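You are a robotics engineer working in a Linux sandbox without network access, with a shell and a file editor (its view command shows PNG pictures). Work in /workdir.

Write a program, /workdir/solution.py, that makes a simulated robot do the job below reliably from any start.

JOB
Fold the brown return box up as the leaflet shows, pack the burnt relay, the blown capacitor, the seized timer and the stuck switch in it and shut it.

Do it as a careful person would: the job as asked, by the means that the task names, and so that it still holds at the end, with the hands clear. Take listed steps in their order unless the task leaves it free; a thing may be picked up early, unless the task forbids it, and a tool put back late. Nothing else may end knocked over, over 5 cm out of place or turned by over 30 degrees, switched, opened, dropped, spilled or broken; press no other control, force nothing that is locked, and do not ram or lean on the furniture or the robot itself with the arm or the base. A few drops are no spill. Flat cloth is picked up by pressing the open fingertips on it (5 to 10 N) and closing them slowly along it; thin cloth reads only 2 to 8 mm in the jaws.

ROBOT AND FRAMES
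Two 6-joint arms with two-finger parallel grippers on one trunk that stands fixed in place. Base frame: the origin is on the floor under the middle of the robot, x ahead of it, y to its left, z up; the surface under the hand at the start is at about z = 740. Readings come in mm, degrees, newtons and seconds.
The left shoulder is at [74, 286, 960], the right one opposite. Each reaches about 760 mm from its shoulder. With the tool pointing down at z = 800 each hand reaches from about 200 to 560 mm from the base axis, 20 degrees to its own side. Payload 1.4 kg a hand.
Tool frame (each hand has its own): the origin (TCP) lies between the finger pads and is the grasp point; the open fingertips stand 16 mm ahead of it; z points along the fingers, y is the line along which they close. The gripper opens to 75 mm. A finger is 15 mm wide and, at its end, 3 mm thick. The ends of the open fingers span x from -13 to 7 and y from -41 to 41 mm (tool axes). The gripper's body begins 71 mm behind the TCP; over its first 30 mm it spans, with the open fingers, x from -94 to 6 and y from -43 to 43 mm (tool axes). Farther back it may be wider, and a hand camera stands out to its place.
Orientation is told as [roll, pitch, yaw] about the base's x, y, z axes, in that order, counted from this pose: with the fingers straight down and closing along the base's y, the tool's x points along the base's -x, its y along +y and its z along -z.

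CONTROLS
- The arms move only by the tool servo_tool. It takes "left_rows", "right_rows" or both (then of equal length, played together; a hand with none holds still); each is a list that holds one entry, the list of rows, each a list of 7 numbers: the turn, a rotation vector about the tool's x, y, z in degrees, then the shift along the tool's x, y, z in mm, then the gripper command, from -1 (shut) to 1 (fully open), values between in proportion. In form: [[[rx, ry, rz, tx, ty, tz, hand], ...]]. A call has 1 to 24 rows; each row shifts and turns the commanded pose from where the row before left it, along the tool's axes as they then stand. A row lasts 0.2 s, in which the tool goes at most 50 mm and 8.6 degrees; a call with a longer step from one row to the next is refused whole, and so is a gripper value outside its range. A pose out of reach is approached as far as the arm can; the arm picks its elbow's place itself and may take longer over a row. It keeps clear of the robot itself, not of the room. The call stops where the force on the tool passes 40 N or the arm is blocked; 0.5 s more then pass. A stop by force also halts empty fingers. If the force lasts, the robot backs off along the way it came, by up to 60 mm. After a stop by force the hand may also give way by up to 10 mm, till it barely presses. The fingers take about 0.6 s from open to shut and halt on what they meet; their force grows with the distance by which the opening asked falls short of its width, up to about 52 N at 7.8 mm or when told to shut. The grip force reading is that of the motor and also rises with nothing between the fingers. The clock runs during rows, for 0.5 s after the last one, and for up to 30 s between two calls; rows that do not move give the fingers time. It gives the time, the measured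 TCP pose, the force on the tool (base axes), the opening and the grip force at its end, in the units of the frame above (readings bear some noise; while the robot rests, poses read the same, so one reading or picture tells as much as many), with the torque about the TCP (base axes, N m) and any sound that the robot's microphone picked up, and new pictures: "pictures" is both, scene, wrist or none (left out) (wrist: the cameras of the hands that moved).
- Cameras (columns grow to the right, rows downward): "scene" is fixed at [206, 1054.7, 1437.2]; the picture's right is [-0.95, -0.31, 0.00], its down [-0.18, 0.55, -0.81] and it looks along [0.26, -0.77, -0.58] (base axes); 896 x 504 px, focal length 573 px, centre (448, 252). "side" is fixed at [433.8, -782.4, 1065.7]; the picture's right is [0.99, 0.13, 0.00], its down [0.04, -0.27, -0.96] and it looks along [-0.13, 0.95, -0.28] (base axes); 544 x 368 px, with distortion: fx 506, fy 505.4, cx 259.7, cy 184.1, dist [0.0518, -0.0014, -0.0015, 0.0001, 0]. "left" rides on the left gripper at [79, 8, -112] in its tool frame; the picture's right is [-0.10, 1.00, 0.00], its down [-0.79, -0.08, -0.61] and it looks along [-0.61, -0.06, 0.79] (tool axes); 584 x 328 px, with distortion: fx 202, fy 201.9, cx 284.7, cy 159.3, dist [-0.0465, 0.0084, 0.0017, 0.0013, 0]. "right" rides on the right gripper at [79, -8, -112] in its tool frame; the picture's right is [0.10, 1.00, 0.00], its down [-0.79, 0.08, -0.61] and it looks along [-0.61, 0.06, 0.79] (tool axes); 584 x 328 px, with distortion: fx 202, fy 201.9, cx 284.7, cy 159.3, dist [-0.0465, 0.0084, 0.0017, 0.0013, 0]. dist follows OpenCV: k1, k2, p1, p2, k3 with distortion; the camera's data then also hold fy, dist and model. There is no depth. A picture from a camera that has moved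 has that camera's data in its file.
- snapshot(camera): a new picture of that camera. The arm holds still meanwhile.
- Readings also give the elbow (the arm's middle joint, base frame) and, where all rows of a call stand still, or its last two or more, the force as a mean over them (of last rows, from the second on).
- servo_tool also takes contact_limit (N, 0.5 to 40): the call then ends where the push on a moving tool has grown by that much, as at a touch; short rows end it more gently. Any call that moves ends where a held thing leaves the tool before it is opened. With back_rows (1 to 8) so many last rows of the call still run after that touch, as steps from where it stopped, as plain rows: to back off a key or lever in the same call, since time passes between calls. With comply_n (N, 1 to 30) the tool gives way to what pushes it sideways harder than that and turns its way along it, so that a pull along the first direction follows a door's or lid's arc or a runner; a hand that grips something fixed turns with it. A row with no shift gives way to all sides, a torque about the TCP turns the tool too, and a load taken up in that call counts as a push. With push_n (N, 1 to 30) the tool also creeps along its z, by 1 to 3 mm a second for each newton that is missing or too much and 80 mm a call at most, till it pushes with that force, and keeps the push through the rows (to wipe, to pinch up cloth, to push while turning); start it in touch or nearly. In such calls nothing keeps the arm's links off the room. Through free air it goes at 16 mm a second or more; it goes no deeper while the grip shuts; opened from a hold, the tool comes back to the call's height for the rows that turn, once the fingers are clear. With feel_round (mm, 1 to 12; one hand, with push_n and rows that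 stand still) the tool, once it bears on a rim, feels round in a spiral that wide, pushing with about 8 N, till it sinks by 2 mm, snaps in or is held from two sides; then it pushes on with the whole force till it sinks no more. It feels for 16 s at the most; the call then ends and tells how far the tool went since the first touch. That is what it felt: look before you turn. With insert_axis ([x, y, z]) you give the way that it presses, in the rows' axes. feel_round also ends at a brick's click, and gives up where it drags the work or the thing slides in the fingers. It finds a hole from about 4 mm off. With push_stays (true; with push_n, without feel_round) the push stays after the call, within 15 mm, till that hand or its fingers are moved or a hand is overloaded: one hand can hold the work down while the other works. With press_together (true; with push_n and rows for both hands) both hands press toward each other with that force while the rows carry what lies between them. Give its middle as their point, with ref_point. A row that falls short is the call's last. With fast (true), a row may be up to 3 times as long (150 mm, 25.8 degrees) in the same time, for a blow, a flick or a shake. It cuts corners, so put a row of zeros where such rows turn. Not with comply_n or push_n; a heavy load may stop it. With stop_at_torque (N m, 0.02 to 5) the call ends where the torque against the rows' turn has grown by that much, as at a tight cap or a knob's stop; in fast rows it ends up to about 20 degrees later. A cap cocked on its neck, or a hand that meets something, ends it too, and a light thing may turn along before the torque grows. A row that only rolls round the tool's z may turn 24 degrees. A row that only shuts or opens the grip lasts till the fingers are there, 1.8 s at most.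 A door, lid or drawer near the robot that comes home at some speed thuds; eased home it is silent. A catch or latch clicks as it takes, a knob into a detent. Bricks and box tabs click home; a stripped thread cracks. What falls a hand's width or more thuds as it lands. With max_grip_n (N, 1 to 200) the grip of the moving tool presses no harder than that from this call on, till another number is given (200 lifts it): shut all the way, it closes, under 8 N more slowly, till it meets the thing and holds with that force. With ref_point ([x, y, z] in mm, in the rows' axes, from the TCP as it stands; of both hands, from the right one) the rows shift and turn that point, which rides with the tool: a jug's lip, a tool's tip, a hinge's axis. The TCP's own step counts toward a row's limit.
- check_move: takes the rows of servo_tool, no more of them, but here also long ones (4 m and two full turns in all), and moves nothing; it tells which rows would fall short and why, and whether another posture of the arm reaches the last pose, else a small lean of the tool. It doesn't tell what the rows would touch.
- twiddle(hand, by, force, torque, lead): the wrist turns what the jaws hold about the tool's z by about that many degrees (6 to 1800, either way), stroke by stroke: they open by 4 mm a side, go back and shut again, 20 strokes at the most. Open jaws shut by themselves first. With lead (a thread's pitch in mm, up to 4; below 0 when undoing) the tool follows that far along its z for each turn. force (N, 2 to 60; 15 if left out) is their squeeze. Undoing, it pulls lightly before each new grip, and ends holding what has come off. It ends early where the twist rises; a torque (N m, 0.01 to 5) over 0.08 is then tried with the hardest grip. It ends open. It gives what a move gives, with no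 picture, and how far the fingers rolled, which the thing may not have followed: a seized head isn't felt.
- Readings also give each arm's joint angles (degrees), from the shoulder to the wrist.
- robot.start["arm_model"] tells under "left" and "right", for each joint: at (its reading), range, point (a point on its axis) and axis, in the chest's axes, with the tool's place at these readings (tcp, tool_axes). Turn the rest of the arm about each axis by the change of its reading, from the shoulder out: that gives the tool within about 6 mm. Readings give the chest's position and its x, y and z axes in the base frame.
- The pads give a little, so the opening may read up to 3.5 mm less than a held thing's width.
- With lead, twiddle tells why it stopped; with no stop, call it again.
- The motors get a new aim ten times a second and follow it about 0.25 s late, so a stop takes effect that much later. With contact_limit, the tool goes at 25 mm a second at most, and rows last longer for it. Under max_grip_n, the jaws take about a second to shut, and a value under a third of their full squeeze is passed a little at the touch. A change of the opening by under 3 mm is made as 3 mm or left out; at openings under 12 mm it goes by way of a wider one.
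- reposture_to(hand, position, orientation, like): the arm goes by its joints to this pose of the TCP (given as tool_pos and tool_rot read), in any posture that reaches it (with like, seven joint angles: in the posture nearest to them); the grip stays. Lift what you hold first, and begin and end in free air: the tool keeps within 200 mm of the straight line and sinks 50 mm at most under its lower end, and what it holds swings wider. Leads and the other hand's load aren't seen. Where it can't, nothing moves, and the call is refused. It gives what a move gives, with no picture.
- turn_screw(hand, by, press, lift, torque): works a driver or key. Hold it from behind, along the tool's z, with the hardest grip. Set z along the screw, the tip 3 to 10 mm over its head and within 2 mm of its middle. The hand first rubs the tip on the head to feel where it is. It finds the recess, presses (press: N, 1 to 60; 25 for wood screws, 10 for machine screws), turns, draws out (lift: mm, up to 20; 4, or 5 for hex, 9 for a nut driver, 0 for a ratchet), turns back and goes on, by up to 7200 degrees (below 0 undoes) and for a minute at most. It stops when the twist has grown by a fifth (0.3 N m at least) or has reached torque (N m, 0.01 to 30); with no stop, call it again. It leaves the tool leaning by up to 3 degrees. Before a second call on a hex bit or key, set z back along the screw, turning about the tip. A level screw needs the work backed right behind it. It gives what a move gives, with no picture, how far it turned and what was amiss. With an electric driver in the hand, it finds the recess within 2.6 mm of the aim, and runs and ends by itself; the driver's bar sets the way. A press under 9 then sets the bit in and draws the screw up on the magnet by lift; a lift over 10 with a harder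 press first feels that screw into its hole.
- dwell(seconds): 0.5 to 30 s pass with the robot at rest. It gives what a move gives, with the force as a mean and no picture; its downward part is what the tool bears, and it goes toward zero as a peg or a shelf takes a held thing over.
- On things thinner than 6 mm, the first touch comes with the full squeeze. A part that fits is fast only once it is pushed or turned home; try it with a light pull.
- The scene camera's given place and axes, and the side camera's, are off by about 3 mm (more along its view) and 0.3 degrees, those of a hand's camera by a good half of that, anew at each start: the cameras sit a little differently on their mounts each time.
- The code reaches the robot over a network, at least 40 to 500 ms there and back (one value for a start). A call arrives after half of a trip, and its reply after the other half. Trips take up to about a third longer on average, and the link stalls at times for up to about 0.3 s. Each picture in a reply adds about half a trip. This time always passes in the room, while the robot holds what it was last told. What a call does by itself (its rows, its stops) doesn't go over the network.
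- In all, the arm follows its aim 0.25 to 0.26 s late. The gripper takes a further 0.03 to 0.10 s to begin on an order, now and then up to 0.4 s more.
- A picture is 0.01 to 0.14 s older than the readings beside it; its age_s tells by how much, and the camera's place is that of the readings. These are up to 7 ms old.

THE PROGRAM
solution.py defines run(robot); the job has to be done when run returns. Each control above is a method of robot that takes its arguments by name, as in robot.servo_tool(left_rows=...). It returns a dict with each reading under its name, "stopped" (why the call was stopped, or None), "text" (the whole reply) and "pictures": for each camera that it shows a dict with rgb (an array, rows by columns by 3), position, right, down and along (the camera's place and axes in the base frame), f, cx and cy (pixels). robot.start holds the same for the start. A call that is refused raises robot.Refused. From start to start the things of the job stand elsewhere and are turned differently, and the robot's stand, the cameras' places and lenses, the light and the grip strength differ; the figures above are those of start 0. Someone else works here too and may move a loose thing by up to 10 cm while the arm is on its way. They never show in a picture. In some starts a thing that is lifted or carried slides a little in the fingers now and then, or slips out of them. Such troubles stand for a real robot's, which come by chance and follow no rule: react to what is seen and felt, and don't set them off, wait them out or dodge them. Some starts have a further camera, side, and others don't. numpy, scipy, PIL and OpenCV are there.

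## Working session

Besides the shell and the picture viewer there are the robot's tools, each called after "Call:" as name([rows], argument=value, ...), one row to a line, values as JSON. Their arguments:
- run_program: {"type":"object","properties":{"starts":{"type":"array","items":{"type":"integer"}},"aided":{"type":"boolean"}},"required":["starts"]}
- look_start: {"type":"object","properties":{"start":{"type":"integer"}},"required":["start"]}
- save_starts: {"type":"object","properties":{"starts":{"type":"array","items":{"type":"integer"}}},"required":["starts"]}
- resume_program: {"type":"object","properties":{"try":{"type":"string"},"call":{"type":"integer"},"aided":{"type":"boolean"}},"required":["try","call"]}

Start 0 reads:
time_s: 0.0
left_tool_pos: [266.3, 56.9, 1010.1]
left_tool_rot: [-0.2, 0.1, -0.3]
left_force: [0.0, 1.2, 0.5]
left_ft_torque: [-0.02, 0.0, 0.0]
left_opening: 75.0
left_finger_force: 0.1
left_joint angles: [44.1, 17.5, 0.0, 77.4, 84.9, 89.7, 43.8]
left_elbow: [132.1, 231.0, 1212.1]
right_tool_pos: [335.4, -207.4, 980.3]
right_tool_rot: [0.2, 0.0, 0.0]
right_force: [-0.8, -0.4, 0.7]
right_ft_torque: [0.03, -0.04, -0.05]
right_opening: 75.0
right_finger_force: 0.2
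right_joint angles: [16.1, 13.2, 0.0, 89.8, 77.0, 89.8, 16.0]
right_elbow: [137.1, -277.9, 1217.0]
chest position: [0.0, 0.0, 960.0]
chest axes: [[1.0, -0.0004, 0.0], [0.0004, 1.0, 0.0], [0.0, 0.0, 1.0]]
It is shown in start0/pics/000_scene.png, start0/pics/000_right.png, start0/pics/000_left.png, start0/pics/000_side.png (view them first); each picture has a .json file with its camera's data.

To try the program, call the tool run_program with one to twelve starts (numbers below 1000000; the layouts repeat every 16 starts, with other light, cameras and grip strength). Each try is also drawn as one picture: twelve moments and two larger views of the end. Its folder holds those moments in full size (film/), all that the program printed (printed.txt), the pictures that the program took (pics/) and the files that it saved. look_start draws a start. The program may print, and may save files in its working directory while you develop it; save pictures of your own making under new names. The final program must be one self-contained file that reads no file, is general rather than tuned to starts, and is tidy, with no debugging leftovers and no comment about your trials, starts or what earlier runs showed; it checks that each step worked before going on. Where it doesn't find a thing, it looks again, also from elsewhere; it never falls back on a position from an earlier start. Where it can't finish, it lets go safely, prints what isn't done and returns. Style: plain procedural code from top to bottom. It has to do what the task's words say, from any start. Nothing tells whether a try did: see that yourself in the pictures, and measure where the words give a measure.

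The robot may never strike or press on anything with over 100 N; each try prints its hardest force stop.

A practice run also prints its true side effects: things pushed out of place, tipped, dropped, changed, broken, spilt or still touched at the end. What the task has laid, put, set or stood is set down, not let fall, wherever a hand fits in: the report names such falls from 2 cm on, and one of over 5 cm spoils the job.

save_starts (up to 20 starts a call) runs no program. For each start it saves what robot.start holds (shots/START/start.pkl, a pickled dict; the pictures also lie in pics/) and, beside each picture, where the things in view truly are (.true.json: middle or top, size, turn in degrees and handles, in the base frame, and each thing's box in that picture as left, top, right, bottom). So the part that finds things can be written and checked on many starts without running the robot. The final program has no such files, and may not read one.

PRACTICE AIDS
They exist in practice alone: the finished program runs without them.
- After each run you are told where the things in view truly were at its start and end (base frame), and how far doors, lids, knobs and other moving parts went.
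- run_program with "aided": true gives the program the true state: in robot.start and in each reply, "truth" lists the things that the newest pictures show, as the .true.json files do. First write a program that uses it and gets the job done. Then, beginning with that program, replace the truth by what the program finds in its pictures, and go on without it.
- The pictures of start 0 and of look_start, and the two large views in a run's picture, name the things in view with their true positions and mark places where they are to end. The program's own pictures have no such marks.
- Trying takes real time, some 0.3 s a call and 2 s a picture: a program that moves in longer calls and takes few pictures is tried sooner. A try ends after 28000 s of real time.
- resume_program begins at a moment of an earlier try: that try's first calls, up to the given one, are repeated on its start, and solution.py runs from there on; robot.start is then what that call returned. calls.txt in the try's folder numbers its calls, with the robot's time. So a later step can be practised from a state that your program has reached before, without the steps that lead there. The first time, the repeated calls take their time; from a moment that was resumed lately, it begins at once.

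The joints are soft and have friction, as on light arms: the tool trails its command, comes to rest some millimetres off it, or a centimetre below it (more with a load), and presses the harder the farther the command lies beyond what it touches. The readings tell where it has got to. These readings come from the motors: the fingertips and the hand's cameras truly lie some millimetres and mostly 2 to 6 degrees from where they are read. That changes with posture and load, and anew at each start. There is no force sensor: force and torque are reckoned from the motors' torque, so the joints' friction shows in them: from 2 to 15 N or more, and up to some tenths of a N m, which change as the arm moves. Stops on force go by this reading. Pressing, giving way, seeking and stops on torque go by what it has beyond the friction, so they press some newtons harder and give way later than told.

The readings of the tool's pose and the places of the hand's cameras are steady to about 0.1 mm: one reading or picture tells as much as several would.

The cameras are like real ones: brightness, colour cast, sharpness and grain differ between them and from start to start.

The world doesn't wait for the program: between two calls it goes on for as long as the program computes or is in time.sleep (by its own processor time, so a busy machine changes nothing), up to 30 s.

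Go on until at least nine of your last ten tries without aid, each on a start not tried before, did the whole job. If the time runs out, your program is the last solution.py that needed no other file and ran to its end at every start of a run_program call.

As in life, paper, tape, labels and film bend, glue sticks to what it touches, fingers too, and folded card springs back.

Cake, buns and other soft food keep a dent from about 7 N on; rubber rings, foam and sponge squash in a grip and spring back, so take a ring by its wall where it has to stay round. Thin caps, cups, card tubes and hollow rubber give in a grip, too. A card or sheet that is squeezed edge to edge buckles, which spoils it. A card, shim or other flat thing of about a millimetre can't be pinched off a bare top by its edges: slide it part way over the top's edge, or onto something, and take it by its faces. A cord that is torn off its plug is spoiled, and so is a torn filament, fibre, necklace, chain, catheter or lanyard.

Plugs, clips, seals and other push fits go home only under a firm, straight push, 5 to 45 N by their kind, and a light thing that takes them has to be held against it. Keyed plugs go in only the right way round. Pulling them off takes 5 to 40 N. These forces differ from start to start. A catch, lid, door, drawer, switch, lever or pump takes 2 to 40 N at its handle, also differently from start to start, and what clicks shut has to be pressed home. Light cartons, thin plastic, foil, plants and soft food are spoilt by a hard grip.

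```bash
cd /workdir; ls -laR . | head -60; cat start0/pics/*.json; nproc; free -g; python3 -c "import numpy, scipy, cv2, sys; print(numpy.__version__, scipy.__version__, cv2.__version__, sys.version)"
```

```text
.:
total 16
drwxr-xr-x  4 agent agent 4096 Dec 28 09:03 .
drwxr-xr-x 22 root  root  4096 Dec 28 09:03 ..
drwxr-xr-x  2 agent agent 4096 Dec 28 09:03 pics
drwxr-xr-x  3 agent agent 4096 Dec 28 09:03 start0

./pics:
total 8
drwxr-xr-x 2 agent agent 4096 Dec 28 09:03 .
drwxr-xr-x 4 agent agent 4096 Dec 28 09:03 ..

./start0:
total 12
drwxr-xr-x 3 agent agent 4096 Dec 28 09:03 .
drwxr-xr-x 4 agent agent 4096 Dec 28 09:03 ..
drwxr-xr-x 2 agent agent 4096 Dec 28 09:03 pics

./start0/pics:
total 1400
drwxr-xr-x 2 agent agent   4096 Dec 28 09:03 .
drwxr-xr-x 3 agent agent   4096 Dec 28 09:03 ..
-rw-r--r-- 1 agent agent    275 Jan  1  1970 000_left.json
-rw-r--r-- 1 agent agent 310848 Jan  1  1970 000_left.png
-rw-r--r-- 1 agent agent    274 Jan  1  1970 000_right.json
-rw-r--r-- 1 agent agent 283444 Jan  1  1970 000_right.png
-rw-r--r-- 1 agent agent    198 Jan  1  1970 000_scene.json
-rw-r--r-- 1 agent agent 553447 Jan  1  1970 000_scene.png
-rw-r--r-- 1 agent agent    273 Jan  1  1970 000_side.json
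-rw-r--r-- 1 agent agent 251043 Jan  1  1970 000_side.png
{"position": [186.2, 64.6, 1122.8], "right": [0.1041, 0.9946, -0.0038], "down": [0.7878, -0.0802, 0.6107], "along": [0.6071, -0.0665, -0.7918], "f": 202.0, "cx": 284.7, "cy": 159.3, "fy": 201.9, "dist": [-0.0465, 0.0084, 0.0017, 0.0013, 0], "model": "radial", "age_s": 0.032}{"position": [256.8, -215.5, 1092.9], "right": [-0.097, 0.9953, 0.0037], "down": [0.7871, 0.0745, 0.6124], "along": [0.6092, 0.0623, -0.7906], "f": 202.0, "cx": 284.7, "cy": 159.3, "fy": 201.9, "dist": [-0.0465, 0.0084, 0.0017, 0.0013, 0], "model": "radial", "age_s": 0.021}{"position": [206.0, 1054.7, 1437.2], "right": [-0.9494, -0.3142, 0.0], "down": [-0.1828, 0.5522, -0.8134], "along": [0.2556, -0.7722, -0.5817], "f": 572.8, "cx": 448.0, "cy": 252.0, "age_s": 0.077}{"position": [433.8, -782.4, 1065.7], "right": [0.9912, 0.1325, 0.0], "down": [0.0364, -0.2726, -0.9614], "along": [-0.1274, 0.953, -0.275], "f": 506.0, "cx": 259.7, "cy": 184.1, "fy": 505.4, "dist": [0.0518, -0.0014, -0.0015, 0.0001, 0], "model": "radial", "age_s": 0.115}2
               total        used        free      shared  buff/cache   available
Mem:               3           0           3           0           0           3
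Swap:              0           0           0
2.3.5 1.16.1 4.12.0 3.13.15 (main, Aug  5 2026, 12:25:43) [GCC 15.3.0]
```

View /workdir/start0/pics/000_scene.png

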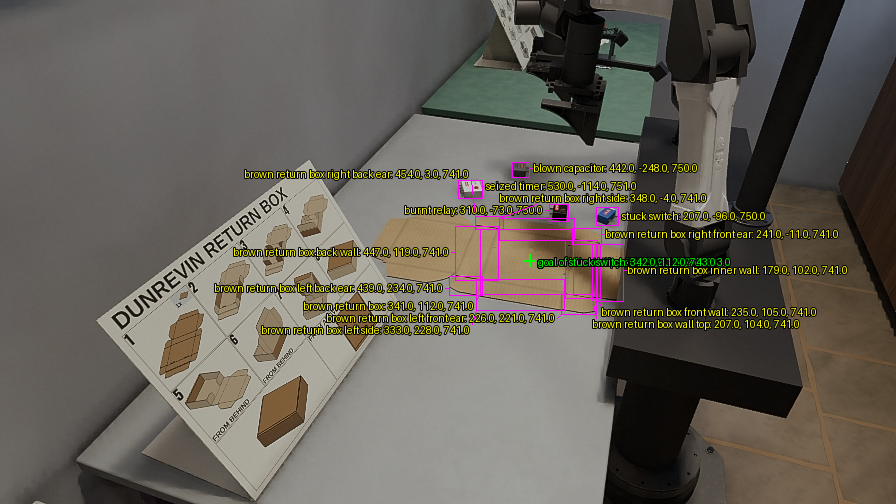

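View /workdir/start0/pics/000_right.png

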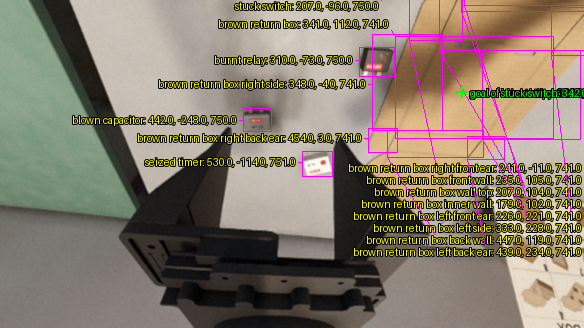

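View /workdir/start0/pics/000_left.png

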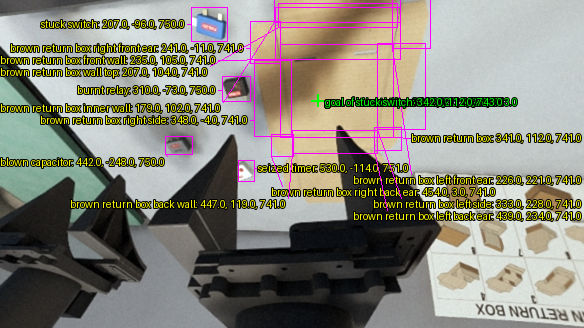

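View /workdir/start0/pics/000_side.png

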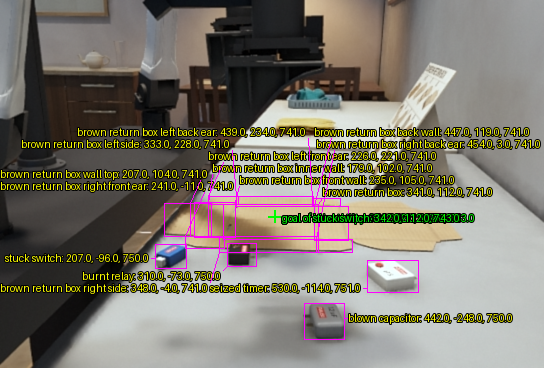

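Call:
save_starts(starts=[0,1,2,3,4,5,6,7,8,9,10,11,12,13,14,15])

```text
shots/0: start.pkl, pics/000_scene.true.json, pics/000_right.true.json, pics/000_left.true.json, pics/000_side.true.json
shots/1: start.pkl, pics/000_scene.true.json, pics/000_right.true.json, pics/000_left.true.json, pics/000_side.true.json
shots/2: start.pkl, pics/000_scene.true.json, pics/000_right.true.json, pics/000_left.true.json, pics/000_side.true.json
shots/3: start.pkl, pics/000_scene.true.json, pics/000_right.true.json, pics/000_left.true.json, pics/000_side.true.json
shots/4: start.pkl, pics/000_scene.true.json, pics/000_right.true.json, pics/000_left.true.json, pics/000_side.true.json
shots/5: start.pkl, pics/000_scene.true.json, pics/000_right.true.json, pics/000_left.true.json, pics/000_side.true.json
shots/6: start.pkl, pics/000_scene.true.json, pics/000_right.true.json, pics/000_left.true.json, pics/000_side.true.json
shots/7: start.pkl, pics/000_scene.true.json, pics/000_right.true.json, pics/000_left.true.json, pics/000_side.true.json
shots/8: start.pkl, pics/000_scene.true.json, pics/000_right.true.json, pics/000_left.true.json, pics/000_side.true.json
shots/9: start.pkl, pics/000_scene.true.json, pics/000_right.true.json, pics/000_left.true.json, pics/000_side.true.json
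shots/10: start.pkl, pics/000_scene.true.json, pics/000_right.true.json, pics/000_left.true.json, pics/000_side.true.json
shots/11: start.pkl, pics/000_scene.true.json, pics/000_right.true.json, pics/000_left.true.json, pics/000_side.true.json
shots/12: start.pkl, pics/000_scene.true.json, pics/000_right.true.json, pics/000_left.true.json, pics/000_side.true.json
shots/13: start.pkl, pics/000_scene.true.json, pics/000_right.true.json, pics/000_left.true.json, pics/000_side.true.json
shots/14: start.pkl, pics/000_scene.true.json, pics/000_right.true.json, pics/000_left.true.json, pics/000_side.true.json
shots/15: start.pkl, pics/000_scene.true.json, pics/000_right.true.json, pics/000_left.true.json, pics/000_side.true.json
```

```bash
cd /workdir; ls shots/0 shots/0/pics; python3 -c "
import json,pickle
d=pickle.load(open('shots/0/start.pkl','rb'))
for k,v in d.items():
    if k=='pictures':
        for c,p in v.items():
            print(c,{a:(b if a!='rgb' else b.shape) for a,b in p.items()})
    else: print(k,v)
print(open('shots/0/pics/000_scene.true.json').read())
"
```

```text
shots/0:
pics
start.pkl

shots/0/pics:
000_left.json
000_left.png
000_left.true.json
000_right.json
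000_right.png
000_right.true.json
000_scene.json
000_scene.png
000_scene.true.json
000_side.json
000_side.png
000_side.true.json
stopped None
text time_s: 0.0
left_tool_pos: [266.3, 56.9, 1010.1]
left_tool_rot: [-0.2, 0.1, -0.3]
left_force: [0.0, 1.2, 0.5]
left_ft_torque: [-0.02, 0.0, 0.0]
left_opening: 75.0
left_finger_force: 0.1
left_joint angles: [44.1, 17.5, 0.0, 77.4, 84.9, 89.7, 43.8]
left_elbow: [132.1, 231.0, 1212.1]
right_tool_pos: [335.4, -207.4, 980.3]
right_tool_rot: [0.2, 0.0, 0.0]
right_force: [-0.8, -0.4, 0.7]
right_ft_torque: [0.03, -0.04, -0.05]
right_opening: 75.0
right_finger_force: 0.2
right_joint angles: [16.1, 13.2, 0.0, 89.8, 77.0, 89.8, 16.0]
right_elbow: [137.1, -277.9, 1217.0]
chest position: [0.0, 0.0, 960.0]
chest axes: [[1.0, -0.0004, 0.0], [0.0004, 1.0, 0.0], [0.0, 0.0, 1.0]]
time_s 0.0
left_tool_pos [266.3, 56.9, 1010.1]
left_tool_rot [-0.2, 0.1, -0.3]
left_force [0.0, 1.2, 0.5]
left_ft_torque [-0.02, 0.0, 0.0]
left_opening 75.0
left_finger_force 0.1
left_joint angles [44.1, 17.5, 0.0, 77.4, 84.9, 89.7, 43.8]
left_elbow [132.1, 231.0, 1212.1]
right_tool_pos [335.4, -207.4, 980.3]
right_tool_rot [0.2, 0.0, 0.0]
right_force [-0.8, -0.4, 0.7]
right_ft_torque [0.03, -0.04, -0.05]
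right_opening 75.0
right_finger_force 0.2
right_joint angles [16.1, 13.2, 0.0, 89.8, 77.0, 89.8, 16.0]
right_elbow [137.1, -277.9, 1217.0]
chest position [0.0, 0.0, 960.0]
chest axes [[1.0, -0.0004, 0.0], [0.0004, 1.0, 0.0], [0.0, 0.0, 1.0]]
scene {'position': array([ 206. , 1054.7, 1437.2]), 'right': array([-0.9494, -0.3142,  0.    ]), 'down': array([-0.1828,  0.5522, -0.8134]), 'along': array([ 0.2556, -0.7722, -0.5817]), 'f': 572.8, 'cx': 448.0, 'cy': 252.0, 'age_s': 0.077, 'rgb': (504, 896, 3)}
right {'position': array([ 256.8, -215.5, 1092.9]), 'right': array([-0.097 ,  0.9953,  0.0037]), 'down': array([0.7871, 0.0745, 0.6124]), 'along': array([ 0.6092,  0.0623, -0.7906]), 'f': 202.0, 'cx': 284.7, 'cy': 159.3, 'fy': 201.9, 'dist': array([-0.0465,  0.0084,  0.0017,  0.0013,  0.    ]), 'model': 'radial', 'age_s': 0.021, 'rgb': (328, 584, 3)}
left {'position': array([ 186.2,   64.6, 1122.8]), 'right': array([ 0.1041,  0.9946, -0.0038]), 'down': array([ 0.7878, -0.0802,  0.6107]), 'along': array([ 0.6071, -0.0665, -0.7918]), 'f': 202.0, 'cx': 284.7, 'cy': 159.3, 'fy': 201.9, 'dist': array([-0.0465,  0.0084,  0.0017,  0.0013,  0.    ]), 'model': 'radial', 'age_s': 0.032, 'rgb': (328, 584, 3)}
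side {'position': array([ 433.8, -782.4, 1065.7]), 'right': array([0.9912, 0.1325, 0.    ]), 'down': array([ 0.0364, -0.2726, -0.9614]), 'along': array([-0.1274,  0.953 , -0.275 ]), 'f': 506.0, 'cx': 259.7, 'cy': 184.1, 'fy': 505.4, 'dist': array([ 0.0518, -0.0014, -0.0015,  0.0001,  0.    ]), 'model': 'radial', 'age_s': 0.115, 'rgb': (368, 544, 3)}
arm_model {'left': {'at': [44.06, 17.53, 0.0, 77.45, 84.95, 89.75, 43.76], 'range': [[-148.0, 173.0], [-88.0, 118.0], [0.0, 0.0], [2.0, 175.0], [-88.0, 88.0], [2.0, 178.0], [-118.0, 118.0]], 'point': [[60.0, 300.0, -40.9], [74.4, 286.1, 0.0], [74.4, 286.1, 0.0], [131.5, 230.8, 251.7], [310.7, 57.4, 290.2], [339.1, 29.9, 216.3], [310.7, 57.2, 180.9]], 'axis': [[0.0, 0.0, -1.0], [0.6954, 0.7187, 0.0], [0.0, 0.0, 0.0], [0.6954, 0.7187, 0.0], [0.6954, 0.7187, 0.0], [0.7187, -0.6954, 0.0013], [0.0021, 0.0041, 1.0]], 'slides': [False, False, False, False, False, False, False], 'tcp': [266.4, 56.9, 50.0], 'tool_axes': [[-1.0, 0.0052, 0.0021], [0.0052, 1.0, -0.0041], [-0.0021, -0.0041, -1.0]]}, 'right': {'at': [16.09, 13.2, 0.0, 89.78, 76.97, 89.84, 16.05], 'range': [[-148.0, 173.0], [-88.0, 118.0], [0.0, 0.0], [2.0, 175.0], [-88.0, 88.0], [2.0, 178.0], [-118.0, 118.0]], 'point': [[60.0, -300.0, -40.9], [79.2, -294.4, 0.0], [79.2, -294.4, 0.0], [137.1, -277.7, 257.0], [379.5, -207.8, 260.5], [417.5, -196.9, 186.5], [379.5, -207.7, 151.2]], 'axis': [[0.0, 0.0, 1.0], [-0.2771, 0.9608, 0.0], [0.0, 0.0, 0.0], [-0.2771, 0.9608, 0.0], [-0.2771, 0.9608, 0.0], [-0.9608, -0.2771, -0.0008], [0.0, 0.0029, -1.0]], 'slides': [False, False, False, False, False, False, False], 'tcp': [335.5, -207.4, 20.2], 'tool_axes': [[-1.0, -0.0007, 0.0], [-0.0007, 1.0, 0.0029], [0.0, 0.0029, -1.0]]}}
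{"time_s": 0.0, "things": [{"name": "brown return box", "centre": [341.0, 112.0, 741.0], "size": [183.0, 163.0, 3.0], "yaw": -86.0, "tilt": 0, "foot_top_z": [740.0, 743.0], "box": [480, 229, 573, 294]}, {"name": "burnt relay", "centre": [310.0, -73.0, 750.0], "size": [40.0, 32.0, 21.0], "yaw": 96.0, "tilt": 0, "foot_top_z": [740.0, 761.0], "box": [549, 204, 568, 221]}, {"name": "brown return box inside", "top": [342.0, 112.0, 743.0], "size": [156.0, 126.0], "yaw": -86.0}, {"name": "blown capacitor", "centre": [442.0, -248.0, 750.0], "size": [50.0, 34.0, 21.0], "yaw": -79.0, "tilt": 0, "foot_top_z": [740.0, 761.0], "box": [512, 162, 529, 177]}, {"name": "seized timer", "centre": [530.0, -114.0, 751.0], "size": [54.0, 44.0, 22.0], "yaw": 115.0, "tilt": 0, "foot_top_z": [740.0, 761.0], "box": [458, 180, 482, 198]}, {"name": "stuck switch", "centre": [207.0, -96.0, 750.0], "size": [52.0, 26.0, 20.0], "yaw": -111.0, "tilt": 0, "foot_top_z": [740.0, 760.0], "box": [596, 207, 618, 225]}, {"name": "brown return box right front ear", "centre": [241.0, -11.0, 741.0], "handles": [[218.0, -8.0, 741.0]], "moves": "turns", "axis": [-0.06, 1.0, 0.0], "pivot": [270.0, -9.0, 741.0], "now": -0.0, "shut_open": [90.0, 0.0], "box": [572, 228, 601, 244]}, {"name": "brown return box front wall", "centre": [235.0, 105.0, 741.0], "moves": "turns", "axis": [-0.06, 1.0, 0.0], "pivot": [259.0, 107.0, 741.0], "now": -0.0, "shut_open": [90.0, 0.0], "box": [565, 240, 597, 298]}, {"name": "brown return box wall top", "centre": [207.0, 104.0, 741.0], "moves": "turns", "axis": [-0.06, 1.0, 0.0], "pivot": [210.0, 104.0, 741.0], "now": -0.0, "shut_open": [90.0, 0.0], "box": [592, 244, 600, 298]}, {"name": "brown return box inner wall", "centre": [179.0, 102.0, 741.0], "handles": [[163.0, 101.0, 741.0]], "moves":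 "turns", "axis": [-0.06, 1.0, 0.0], "pivot": [204.0, 103.0, 741.0], "now": 0.0, "shut_open": [90.0, 0.0], "box": [596, 244, 623, 301]}, {"name": "brown return box right side", "centre": [348.0, -4.0, 741.0], "moves": "turns", "axis": [-1.0, -0.06, 0.0], "pivot": [346.0, 21.0, 741.0], "now": 0.0, "shut_open": [90.0, 0.0], "box": [499, 218, 574, 240]}, {"name": "brown return box left front ear", "centre": [226.0, 221.0, 741.0], "handles": [[204.0, 210.0, 741.0]], "moves": "turns", "axis": [-0.06, 1.0, 0.0], "pivot": [255.0, 224.0, 741.0], "now": -0.0, "shut_open": [90.0, 0.0], "box": [561, 294, 596, 314]}, {"name": "brown return box right back ear", "centre": [454.0, 3.0, 741.0], "handles": [[474.0, 8.0, 741.0]], "moves": "turns", "axis": [0.06, -1.0, 0.0], "pivot": [426.0, 0.0, 741.0], "now": 0.0, "shut_open": [90.0, 0.0], "box": [475, 216, 503, 229]}, {"name": "brown return box left side", "centre": [333.0, 228.0, 741.0], "moves": "turns", "axis": [1.0, 0.06, 0.0], "pivot": [335.0, 203.0, 741.0], "now": 0.0, "shut_open": [90.0, 0.0], "box": [476, 279, 564, 310]}, {"name": "brown return box back wall", "centre": [447.0, 119.0, 741.0], "moves": "turns", "axis": [0.06, -1.0, 0.0], "pivot": [422.0, 117.0, 741.0], "now": -0.0, "shut_open": [90.0, 0.0], "box": [455, 226, 498, 280]}, {"name": "brown return box left back ear", "centre": [439.0, 234.0, 741.0], "handles": [[460.0, 226.0, 741.0]], "moves": "turns", "axis": [0.06, -1.0, 0.0], "pivot": [411.0, 233.0, 741.0], "now": 0.0, "shut_open": [90.0, 0.0], "box": [449, 276, 482, 295]}]}
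```

View /workdir/shots/0/pics/000_scene.png

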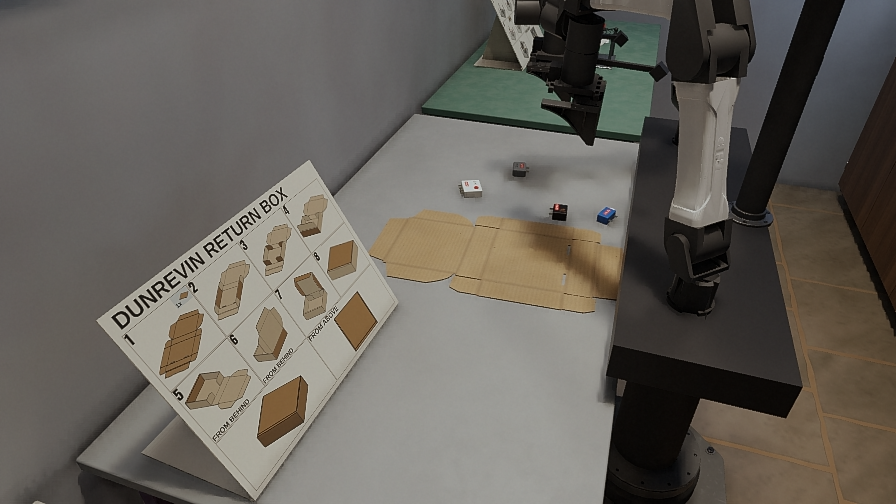

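```bash
cd /workdir; mkdir -p v; cat > mont.py <<'E'
import sys, cv2, numpy as np
def mont(files, out, cols, scale=1.0, labels=None):
    ims=[cv2.imread(f) if isinstance(f,str) else f for f in files]
    ims=[cv2.resize(i,None,fx=scale,fy=scale,interpolation=cv2.INTER_AREA if scale<1 else cv2.INTER_CUBIC) for i in ims]
    h=max(i.shape[0] for i in ims); w=max(i.shape[1] for i in ims)
    rows=(len(ims)+cols-1)//cols
    M=np.zeros((rows*h,cols*w,3),np.uint8)
    for k,i in enumerate(ims):
        r,c=divmod(k,cols); M[r*h:r*h+i.shape[0],c*w:c*w+i.shape[1]]=i
        t=labels[k] if labels else (files[k].split('/')[-1] if isinstance(files[k],str) else str(k))
        cv2.putText(M,str(t),(c*w+4,r*h+16),cv2.FONT_HERSHEY_SIMPLEX,0.5,(0,255,255),1,cv2.LINE_AA)
    cv2.imwrite(out,M)
if __name__=='__main__':
    mont(sys.argv[4:],sys.argv[1],int(sys.argv[2]),float(sys.argv[3]))
E
python3 -c "
from mont import mont
mont([f'shots/{i}/pics/000_scene.png' for i in range(8)],'v/a.png',2,0.95,list(range(8)))
mont([f'shots/{i}/pics/000_scene.png' for i in range(8,16)],'v/b.png',2,0.95,list(range(8,16)))
"
python3 -c "
import json,pickle
for i in range(16):
    d=pickle.load(open(f'shots/{i}/start.pkl','rb'))
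    T={}
    for c in d['pictures']:
        for t in json.load(open(f'shots/{i}/pics/000_{c}.true.json'))['things']: T[t['name']]=t
    print(i,list(d['pictures']),d['pictures']['scene']['position'],d['pictures']['scene']['f'],d['left_tool_pos'],d['right_tool_pos'],d['chest position'], d['chest axes'][0])
    for n,t in T.items():
        if 'size' in t: print('    ',n,t.get('centre',t.get('top')),t['size'],t['yaw'])
    print('    ',[n[17:] for n,t in T.items() if 'size' not in t])
"
```

```text
0 ['scene', 'right', 'left', 'side'] [ 206.  1054.7 1437.2] 572.8 [266.3, 56.9, 1010.1] [335.4, -207.4, 980.3] [0.0, 0.0, 960.0] [1.0, -0.0004, 0.0]
     brown return box [341.0, 112.0, 741.0] [183.0, 163.0, 3.0] -86.0
     burnt relay [310.0, -73.0, 750.0] [40.0, 32.0, 21.0] 96.0
     brown return box inside [342.0, 112.0, 743.0] [156.0, 126.0] -86.0
     blown capacitor [442.0, -248.0, 750.0] [50.0, 34.0, 21.0] -79.0
     seized timer [530.0, -114.0, 751.0] [54.0, 44.0, 22.0] 115.0
     stuck switch [207.0, -96.0, 750.0] [52.0, 26.0, 20.0] -111.0
     ['right front ear', 'front wall', 'wall top', 'inner wall', 'right side', 'left front ear', 'right back ear', 'left side', 'back wall', 'left back ear']
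1 ['scene', 'right', 'left', 'side'] [ 147.3  981.  1450.8] 692.4 [270.5, 41.0, 953.2] [308.5, -245.9, 1017.5] [-0.1, 0.1, 959.9] [1.0, -0.0004, 0.0]
     brown return box [501.0, 103.0, 741.0] [183.0, 163.0, 3.0] 3.0
     burnt relay [472.0, -161.0, 750.0] [40.0, 32.0, 21.0] 86.0
     brown return box inside [501.0, 104.0, 743.0] [156.0, 126.0] 3.0
     blown capacitor [412.0, -331.0, 750.0] [50.0, 34.0, 21.0] -109.0
     seized timer [698.0, -195.0, 751.0] [54.0, 44.0, 22.0] 71.0
     stuck switch [430.0, -251.0, 750.0] [52.0, 26.0, 20.0] 54.0
     ['left side', 'left front ear', 'left back ear', 'front wall', 'wall top', 'inner wall', 'back wall', 'left lid wing', 'lid', 'right side']
2 ['scene', 'right', 'left', 'side'] [ -54.3  874.3 1521.5] 692.4 [270.0, 45.7, 952.9] [296.5, -153.2, 988.8] [0.0, -0.1, 959.9] [1.0, -0.0004, 0.0]
     brown return box [365.0, 168.0, 741.0] [183.0, 163.0, 3.0] -93.0
     burnt relay [273.0, -108.0, 750.0] [40.0, 32.0, 21.0] -148.0
     brown return box inside [366.0, 168.0, 743.0] [156.0, 126.0] -93.0
     blown capacitor [329.0, -195.0, 750.0] [50.0, 34.0, 21.0] -169.0
     seized timer [500.0, -142.0, 751.0] [54.0, 44.0, 22.0] 125.0
     stuck switch [399.0, -243.0, 750.0] [52.0, 26.0, 20.0] 108.0
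     ['right front ear', 'right side', 'front wall', 'wall top', 'inner wall', 'right back ear', 'back wall', 'left front ear', 'left side', 'right lid wing']
3 ['scene', 'right', 'left', 'side'] [  -5.8 1036.8 1455.8] 692.4 [336.2, 208.7, 952.1] [364.9, -467.4, 951.0] [0.1, 0.1, 959.9] [1.0, -0.0004, 0.0]
     brown return box [396.0, 269.0, 741.0] [183.0, 163.0, 3.0] -72.0
     burnt relay [429.0, -23.0, 750.0] [40.0, 32.0, 21.0] 74.0
     brown return box inside [397.0, 269.0, 743.0] [156.0, 126.0] -72.0
     blown capacitor [494.0, -51.0, 750.0] [50.0, 34.0, 21.0] -79.0
     seized timer [365.0, -216.0, 751.0] [54.0, 44.0, 22.0] 179.0
     stuck switch [517.0, 78.0, 750.0] [52.0, 26.0, 20.0] -93.0
     ['front wall', 'wall top', 'right front ear', 'inner wall', 'right side', 'left front ear', 'left side', 'back wall', 'right back ear', 'left back ear']
4 ['scene', 'right', 'left', 'side'] [  74.3  822.6 1634.9] 692.4 [322.5, 85.1, 952.0] [357.8, -165.9, 951.5] [-0.0, 0.2, 959.9] [1.0, -0.0004, 0.0]
     brown return box [395.0, 129.0, 741.0] [183.0, 163.0, 3.0] -90.0
     burnt relay [224.0, -179.0, 750.0] [40.0, 32.0, 21.0] 71.0
     brown return box inside [397.0, 129.0, 743.0] [156.0, 126.0] -90.0
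     blown capacitor [380.0, -103.0, 750.0] [50.0, 34.0, 21.0] -75.0
     seized timer [334.0, -288.0, 751.0] [54.0, 44.0, 22.0] -14.0
     stuck switch [219.0, -88.0, 750.0] [52.0, 26.0, 20.0] -77.0
     ['front wall', 'wall top', 'right front ear', 'inner wall', 'right side', 'left front ear', 'left side', 'back wall', 'right back ear', 'left back ear']
5 ['scene', 'right', 'left', 'side'] [ -29.1 1161.2 1903.7] 692.4 [326.0, 223.9, 952.3] [265.7, -64.7, 1000.0] [-0.1, 0.1, 960.1] [1.0, -0.0004, 0.0]
     brown return box [414.0, 271.0, 741.0] [183.0, 163.0, 3.0] 53.0
     burnt relay [537.0, -138.0, 750.0] [40.0, 32.0, 21.0] -152.0
     brown return box inside [413.0, 272.0, 743.0] [156.0, 126.0] 53.0
     blown capacitor [316.0, -166.0, 750.0] [50.0, 34.0, 21.0] 126.0
     seized timer [339.0, 56.0, 751.0] [54.0, 44.0, 22.0] 178.0
     stuck switch [296.0, -6.0, 750.0] [52.0, 26.0, 20.0] -161.0
     ['left side', 'left back ear', 'back wall', 'left front ear', 'left lid wing', 'front wall', 'lid', 'wall top', 'right side', 'right back ear']
6 ['scene', 'right', 'left', 'side'] [-414.3 1159.5 1568.3] 692.4 [356.4, 161.4, 951.1] [304.7, -135.8, 983.0] [-0.2, -0.0, 959.9] [1.0, -0.0004, 0.0]
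     brown return box [305.0, 264.0, 741.0] [183.0, 163.0, 3.0] -109.0
     burnt relay [305.0, -261.0, 750.0] [40.0, 32.0, 21.0] 165.0
     brown return box inside [307.0, 264.0, 743.0] [156.0, 126.0] -109.0
     blown capacitor [446.0, -33.0, 750.0] [50.0, 34.0, 21.0] -112.0
     seized timer [455.0, -112.0, 751.0] [54.0, 44.0, 22.0] 8.0
     stuck switch [277.0, -183.0, 750.0] [52.0, 26.0, 20.0] 63.0
     ['right back ear', 'right side', 'back wall', 'right lid wing', 'lid', 'right front ear', 'left back ear', 'front wall', 'left side', 'left lid wing']
7 ['scene', 'right', 'left', 'side'] [ -84.  1055.6 1421.8] 692.4 [323.8, 265.9, 952.6] [273.3, -17.9, 979.4] [0.1, 0.0, 960.0] [1.0, -0.0004, 0.0]
     brown return box [387.0, 219.0, 741.0] [183.0, 163.0, 3.0] -3.0
     burnt relay [337.0, -135.0, 750.0] [40.0, 32.0, 21.0] -179.0
     brown return box inside [387.0, 220.0, 743.0] [156.0, 126.0] -3.0
     blown capacitor [487.0, -4.0, 750.0] [50.0, 34.0, 21.0] 29.0
     seized timer [271.0, 2.0, 751.0] [54.0, 44.0, 22.0] 177.0
     stuck switch [182.0, 100.0, 750.0] [52.0, 26.0, 20.0] -120.0
     ['left side', 'left back ear', 'back wall', 'left front ear', 'inner wall', 'front wall', 'left lid wing', 'lid', 'wall top', 'right side']
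8 ['scene', 'right', 'left', 'side'] [ -48.4  949.9 1441.3] 636.5 [314.0, 112.1, 952.4] [345.5, -192.3, 974.0] [0.2, -0.0, 960.0] [1.0, -0.0004, 0.0]
     brown return box [312.0, 97.0, 741.0] [183.0, 163.0, 3.0] -94.0
     burnt relay [457.0, -112.0, 750.0] [40.0, 32.0, 21.0] 40.0
     brown return box inside [314.0, 97.0, 743.0] [156.0, 126.0] -94.0
     blown capacitor [372.0, -146.0, 750.0] [50.0, 34.0, 21.0] 150.0
     seized timer [378.0, -219.0, 751.0] [54.0, 44.0, 22.0] -89.0
     stuck switch [259.0, -134.0, 750.0] [52.0, 26.0, 20.0] 139.0
     ['left side', 'back wall', 'front wall', 'right side', 'wall top', 'left back ear', 'left front ear', 'inner wall', 'right back ear', 'right front ear']
9 ['scene', 'right', 'left', 'side'] [ -94.5  853.7 1583.8] 692.4 [319.7, 292.7, 997.9] [306.6, -378.6, 948.9] [0.0, 0.2, 959.9] [1.0, -0.0004, 0.0]
     brown return box [347.0, 311.0, 741.0] [183.0, 163.0, 3.0] -97.0
     burnt relay [203.0, 123.0, 750.0] [40.0, 32.0, 21.0] 79.0
     brown return box inside [349.0, 311.0, 743.0] [156.0, 126.0] -97.0
     blown capacitor [440.0, -155.0, 750.0] [50.0, 34.0, 21.0] -32.0
     seized timer [348.0, 54.0, 751.0] [54.0, 44.0, 22.0] 68.0
     stuck switch [312.0, -46.0, 750.0] [52.0, 26.0, 20.0] 175.0
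     ['front wall', 'right side', 'wall top', 'right front ear', 'back wall', 'inner wall', 'left side', 'left front ear', 'right back ear', 'left back ear']
10 ['scene', 'right', 'left', 'side'] [  73.6 1088.4 1414.5] 692.4 [309.0, 124.2, 951.6] [324.5, -227.1, 952.0] [0.3, 0.0, 960.1] [1.0, -0.0004, 0.0]
     brown return box [404.0, 145.0, 741.0] [183.0, 163.0, 3.0] -76.0
     burnt relay [551.0, -207.0, 750.0] [40.0, 32.0, 21.0] -131.0
     brown return box inside [405.0, 145.0, 743.0] [156.0, 126.0] -76.0
     blown capacitor [293.0, -161.0, 750.0] [50.0, 34.0, 21.0] 160.0
     seized timer [460.0, -104.0, 751.0] [54.0, 44.0, 22.0] -51.0
     stuck switch [608.0, -135.0, 750.0] [52.0, 26.0, 20.0] 171.0
     ['front wall', 'wall top', 'inner wall', 'left front ear', 'right front ear', 'left side', 'right side', 'back wall', 'left back ear', 'right back ear']
11 ['scene', 'right', 'left', 'side'] [  79.1 1107.  1978.4] 692.4 [284.6, 174.8, 993.3] [313.8, -111.0, 952.4] [0.0, 0.1, 960.2] [1.0, -0.0004, 0.0]
     brown return box [338.0, 290.0, 741.0] [183.0, 163.0, 3.0] -108.0
     burnt relay [219.0, 42.0, 750.0] [40.0, 32.0, 21.0] 171.0
     brown return box inside [339.0, 290.0, 743.0] [156.0, 126.0] -108.0
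     blown capacitor [472.0, -237.0, 750.0] [50.0, 34.0, 21.0] 168.0
     seized timer [278.0, -219.0, 751.0] [54.0, 44.0, 22.0] -40.0
     stuck switch [384.0, 47.0, 750.0] [52.0, 26.0, 20.0] -3.0
     ['right side', 'right front ear', 'right back ear', 'front wall', 'wall top', 'back wall', 'inner wall', 'right lid wing', 'left side', 'lid']
12 ['scene', 'right', 'left', 'side'] [-271.   676.6 1571.5] 640.7 [273.2, 10.6, 953.1] [306.3, -249.2, 1015.8] [-0.1, -0.0, 960.2] [1.0, -0.0004, 0.0]
     brown return box [482.0, 32.0, 741.0] [183.0, 163.0, 3.0] -162.0
     burnt relay [267.0, -26.0, 750.0] [40.0, 32.0, 21.0] 99.0
     brown return box inside [483.0, 30.0, 743.0] [156.0, 126.0] -162.0
     blown capacitor [252.0, -307.0, 750.0] [50.0, 34.0, 21.0] 177.0
     seized timer [395.0, -328.0, 751.0] [54.0, 44.0, 22.0] 80.0
     stuck switch [311.0, -240.0, 750.0] [52.0, 26.0, 20.0] 14.0
     ['right side', 'right front ear', 'right back ear', 'front wall', 'right lid wing', 'wall top', 'inner wall', 'back wall', 'lid', 'lid flap']
13 ['scene', 'right', 'left', 'side'] [ 399.8  915.4 1563.5] 554.9 [266.7, 56.8, 952.1] [346.1, -190.1, 951.3] [-0.2, -0.0, 959.9] [1.0, -0.0004, 0.0]
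     brown return box [308.0, 142.0, 741.0] [183.0, 163.0, 3.0] -97.0
     burnt relay [357.0, -78.0, 750.0] [40.0, 32.0, 21.0] -112.0
     brown return box inside [310.0, 142.0, 743.0] [156.0, 126.0] -97.0
     blown capacitor [322.0, -308.0, 750.0] [50.0, 34.0, 21.0] 19.0
     seized timer [426.0, -158.0, 751.0] [54.0, 44.0, 22.0] 77.0
     stuck switch [455.0, -299.0, 750.0] [52.0, 26.0, 20.0] 106.0
     ['right side', 'right front ear', 'front wall', 'wall top', 'right back ear', 'inner wall', 'back wall', 'left side', 'left front ear', 'left back ear']
14 ['scene', 'right', 'left', 'side'] [  43.2  867.3 1655.4] 684.3 [380.2, 243.8, 951.1] [264.8, -62.6, 973.7] [-0.1, 0.0, 960.1] [1.0, -0.0004, 0.0]
     brown return box [396.0, 243.0, 741.0] [183.0, 163.0, 3.0] -81.0
     burnt relay [622.0, 31.0, 750.0] [40.0, 32.0, 21.0] 99.0
     brown return box inside [398.0, 243.0, 743.0] [156.0, 126.0] -81.0
     blown capacitor [410.0, 16.0, 750.0] [50.0, 34.0, 21.0] -32.0
     seized timer [524.0, 38.0, 751.0] [54.0, 44.0, 22.0] 2.0
     stuck switch [453.0, -51.0, 750.0] [52.0, 26.0, 20.0] 3.0
     ['front wall', 'left side', 'wall top', 'back wall', 'right side', 'left front ear', 'inner wall', 'right front ear', 'left back ear', 'right back ear']
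15 ['scene', 'right', 'left', 'side'] [-129.4  941.  1465.7] 643.0 [300.5, 144.2, 1009.9] [281.6, -435.9, 1000.6] [-0.2, 0.1, 960.2] [1.0, -0.0004, 0.0]
     brown return box [451.0, 243.0, 741.0] [183.0, 163.0, 3.0] -77.0
     burnt relay [502.0, -34.0, 750.0] [40.0, 32.0, 21.0] 93.0
     brown return box inside [453.0, 244.0, 743.0] [156.0, 126.0] -77.0
     blown capacitor [693.0, 48.0, 750.0] [50.0, 34.0, 21.0] 150.0
     seized timer [594.0, -156.0, 751.0] [54.0, 44.0, 22.0] -165.0
     stuck switch [411.0, -137.0, 750.0] [52.0, 26.0, 20.0] -16.0
     ['inner wall', 'wall top', 'right front ear', 'front wall', 'right side', 'left front ear', 'left side', 'right back ear', 'back wall', 'left back ear']
```

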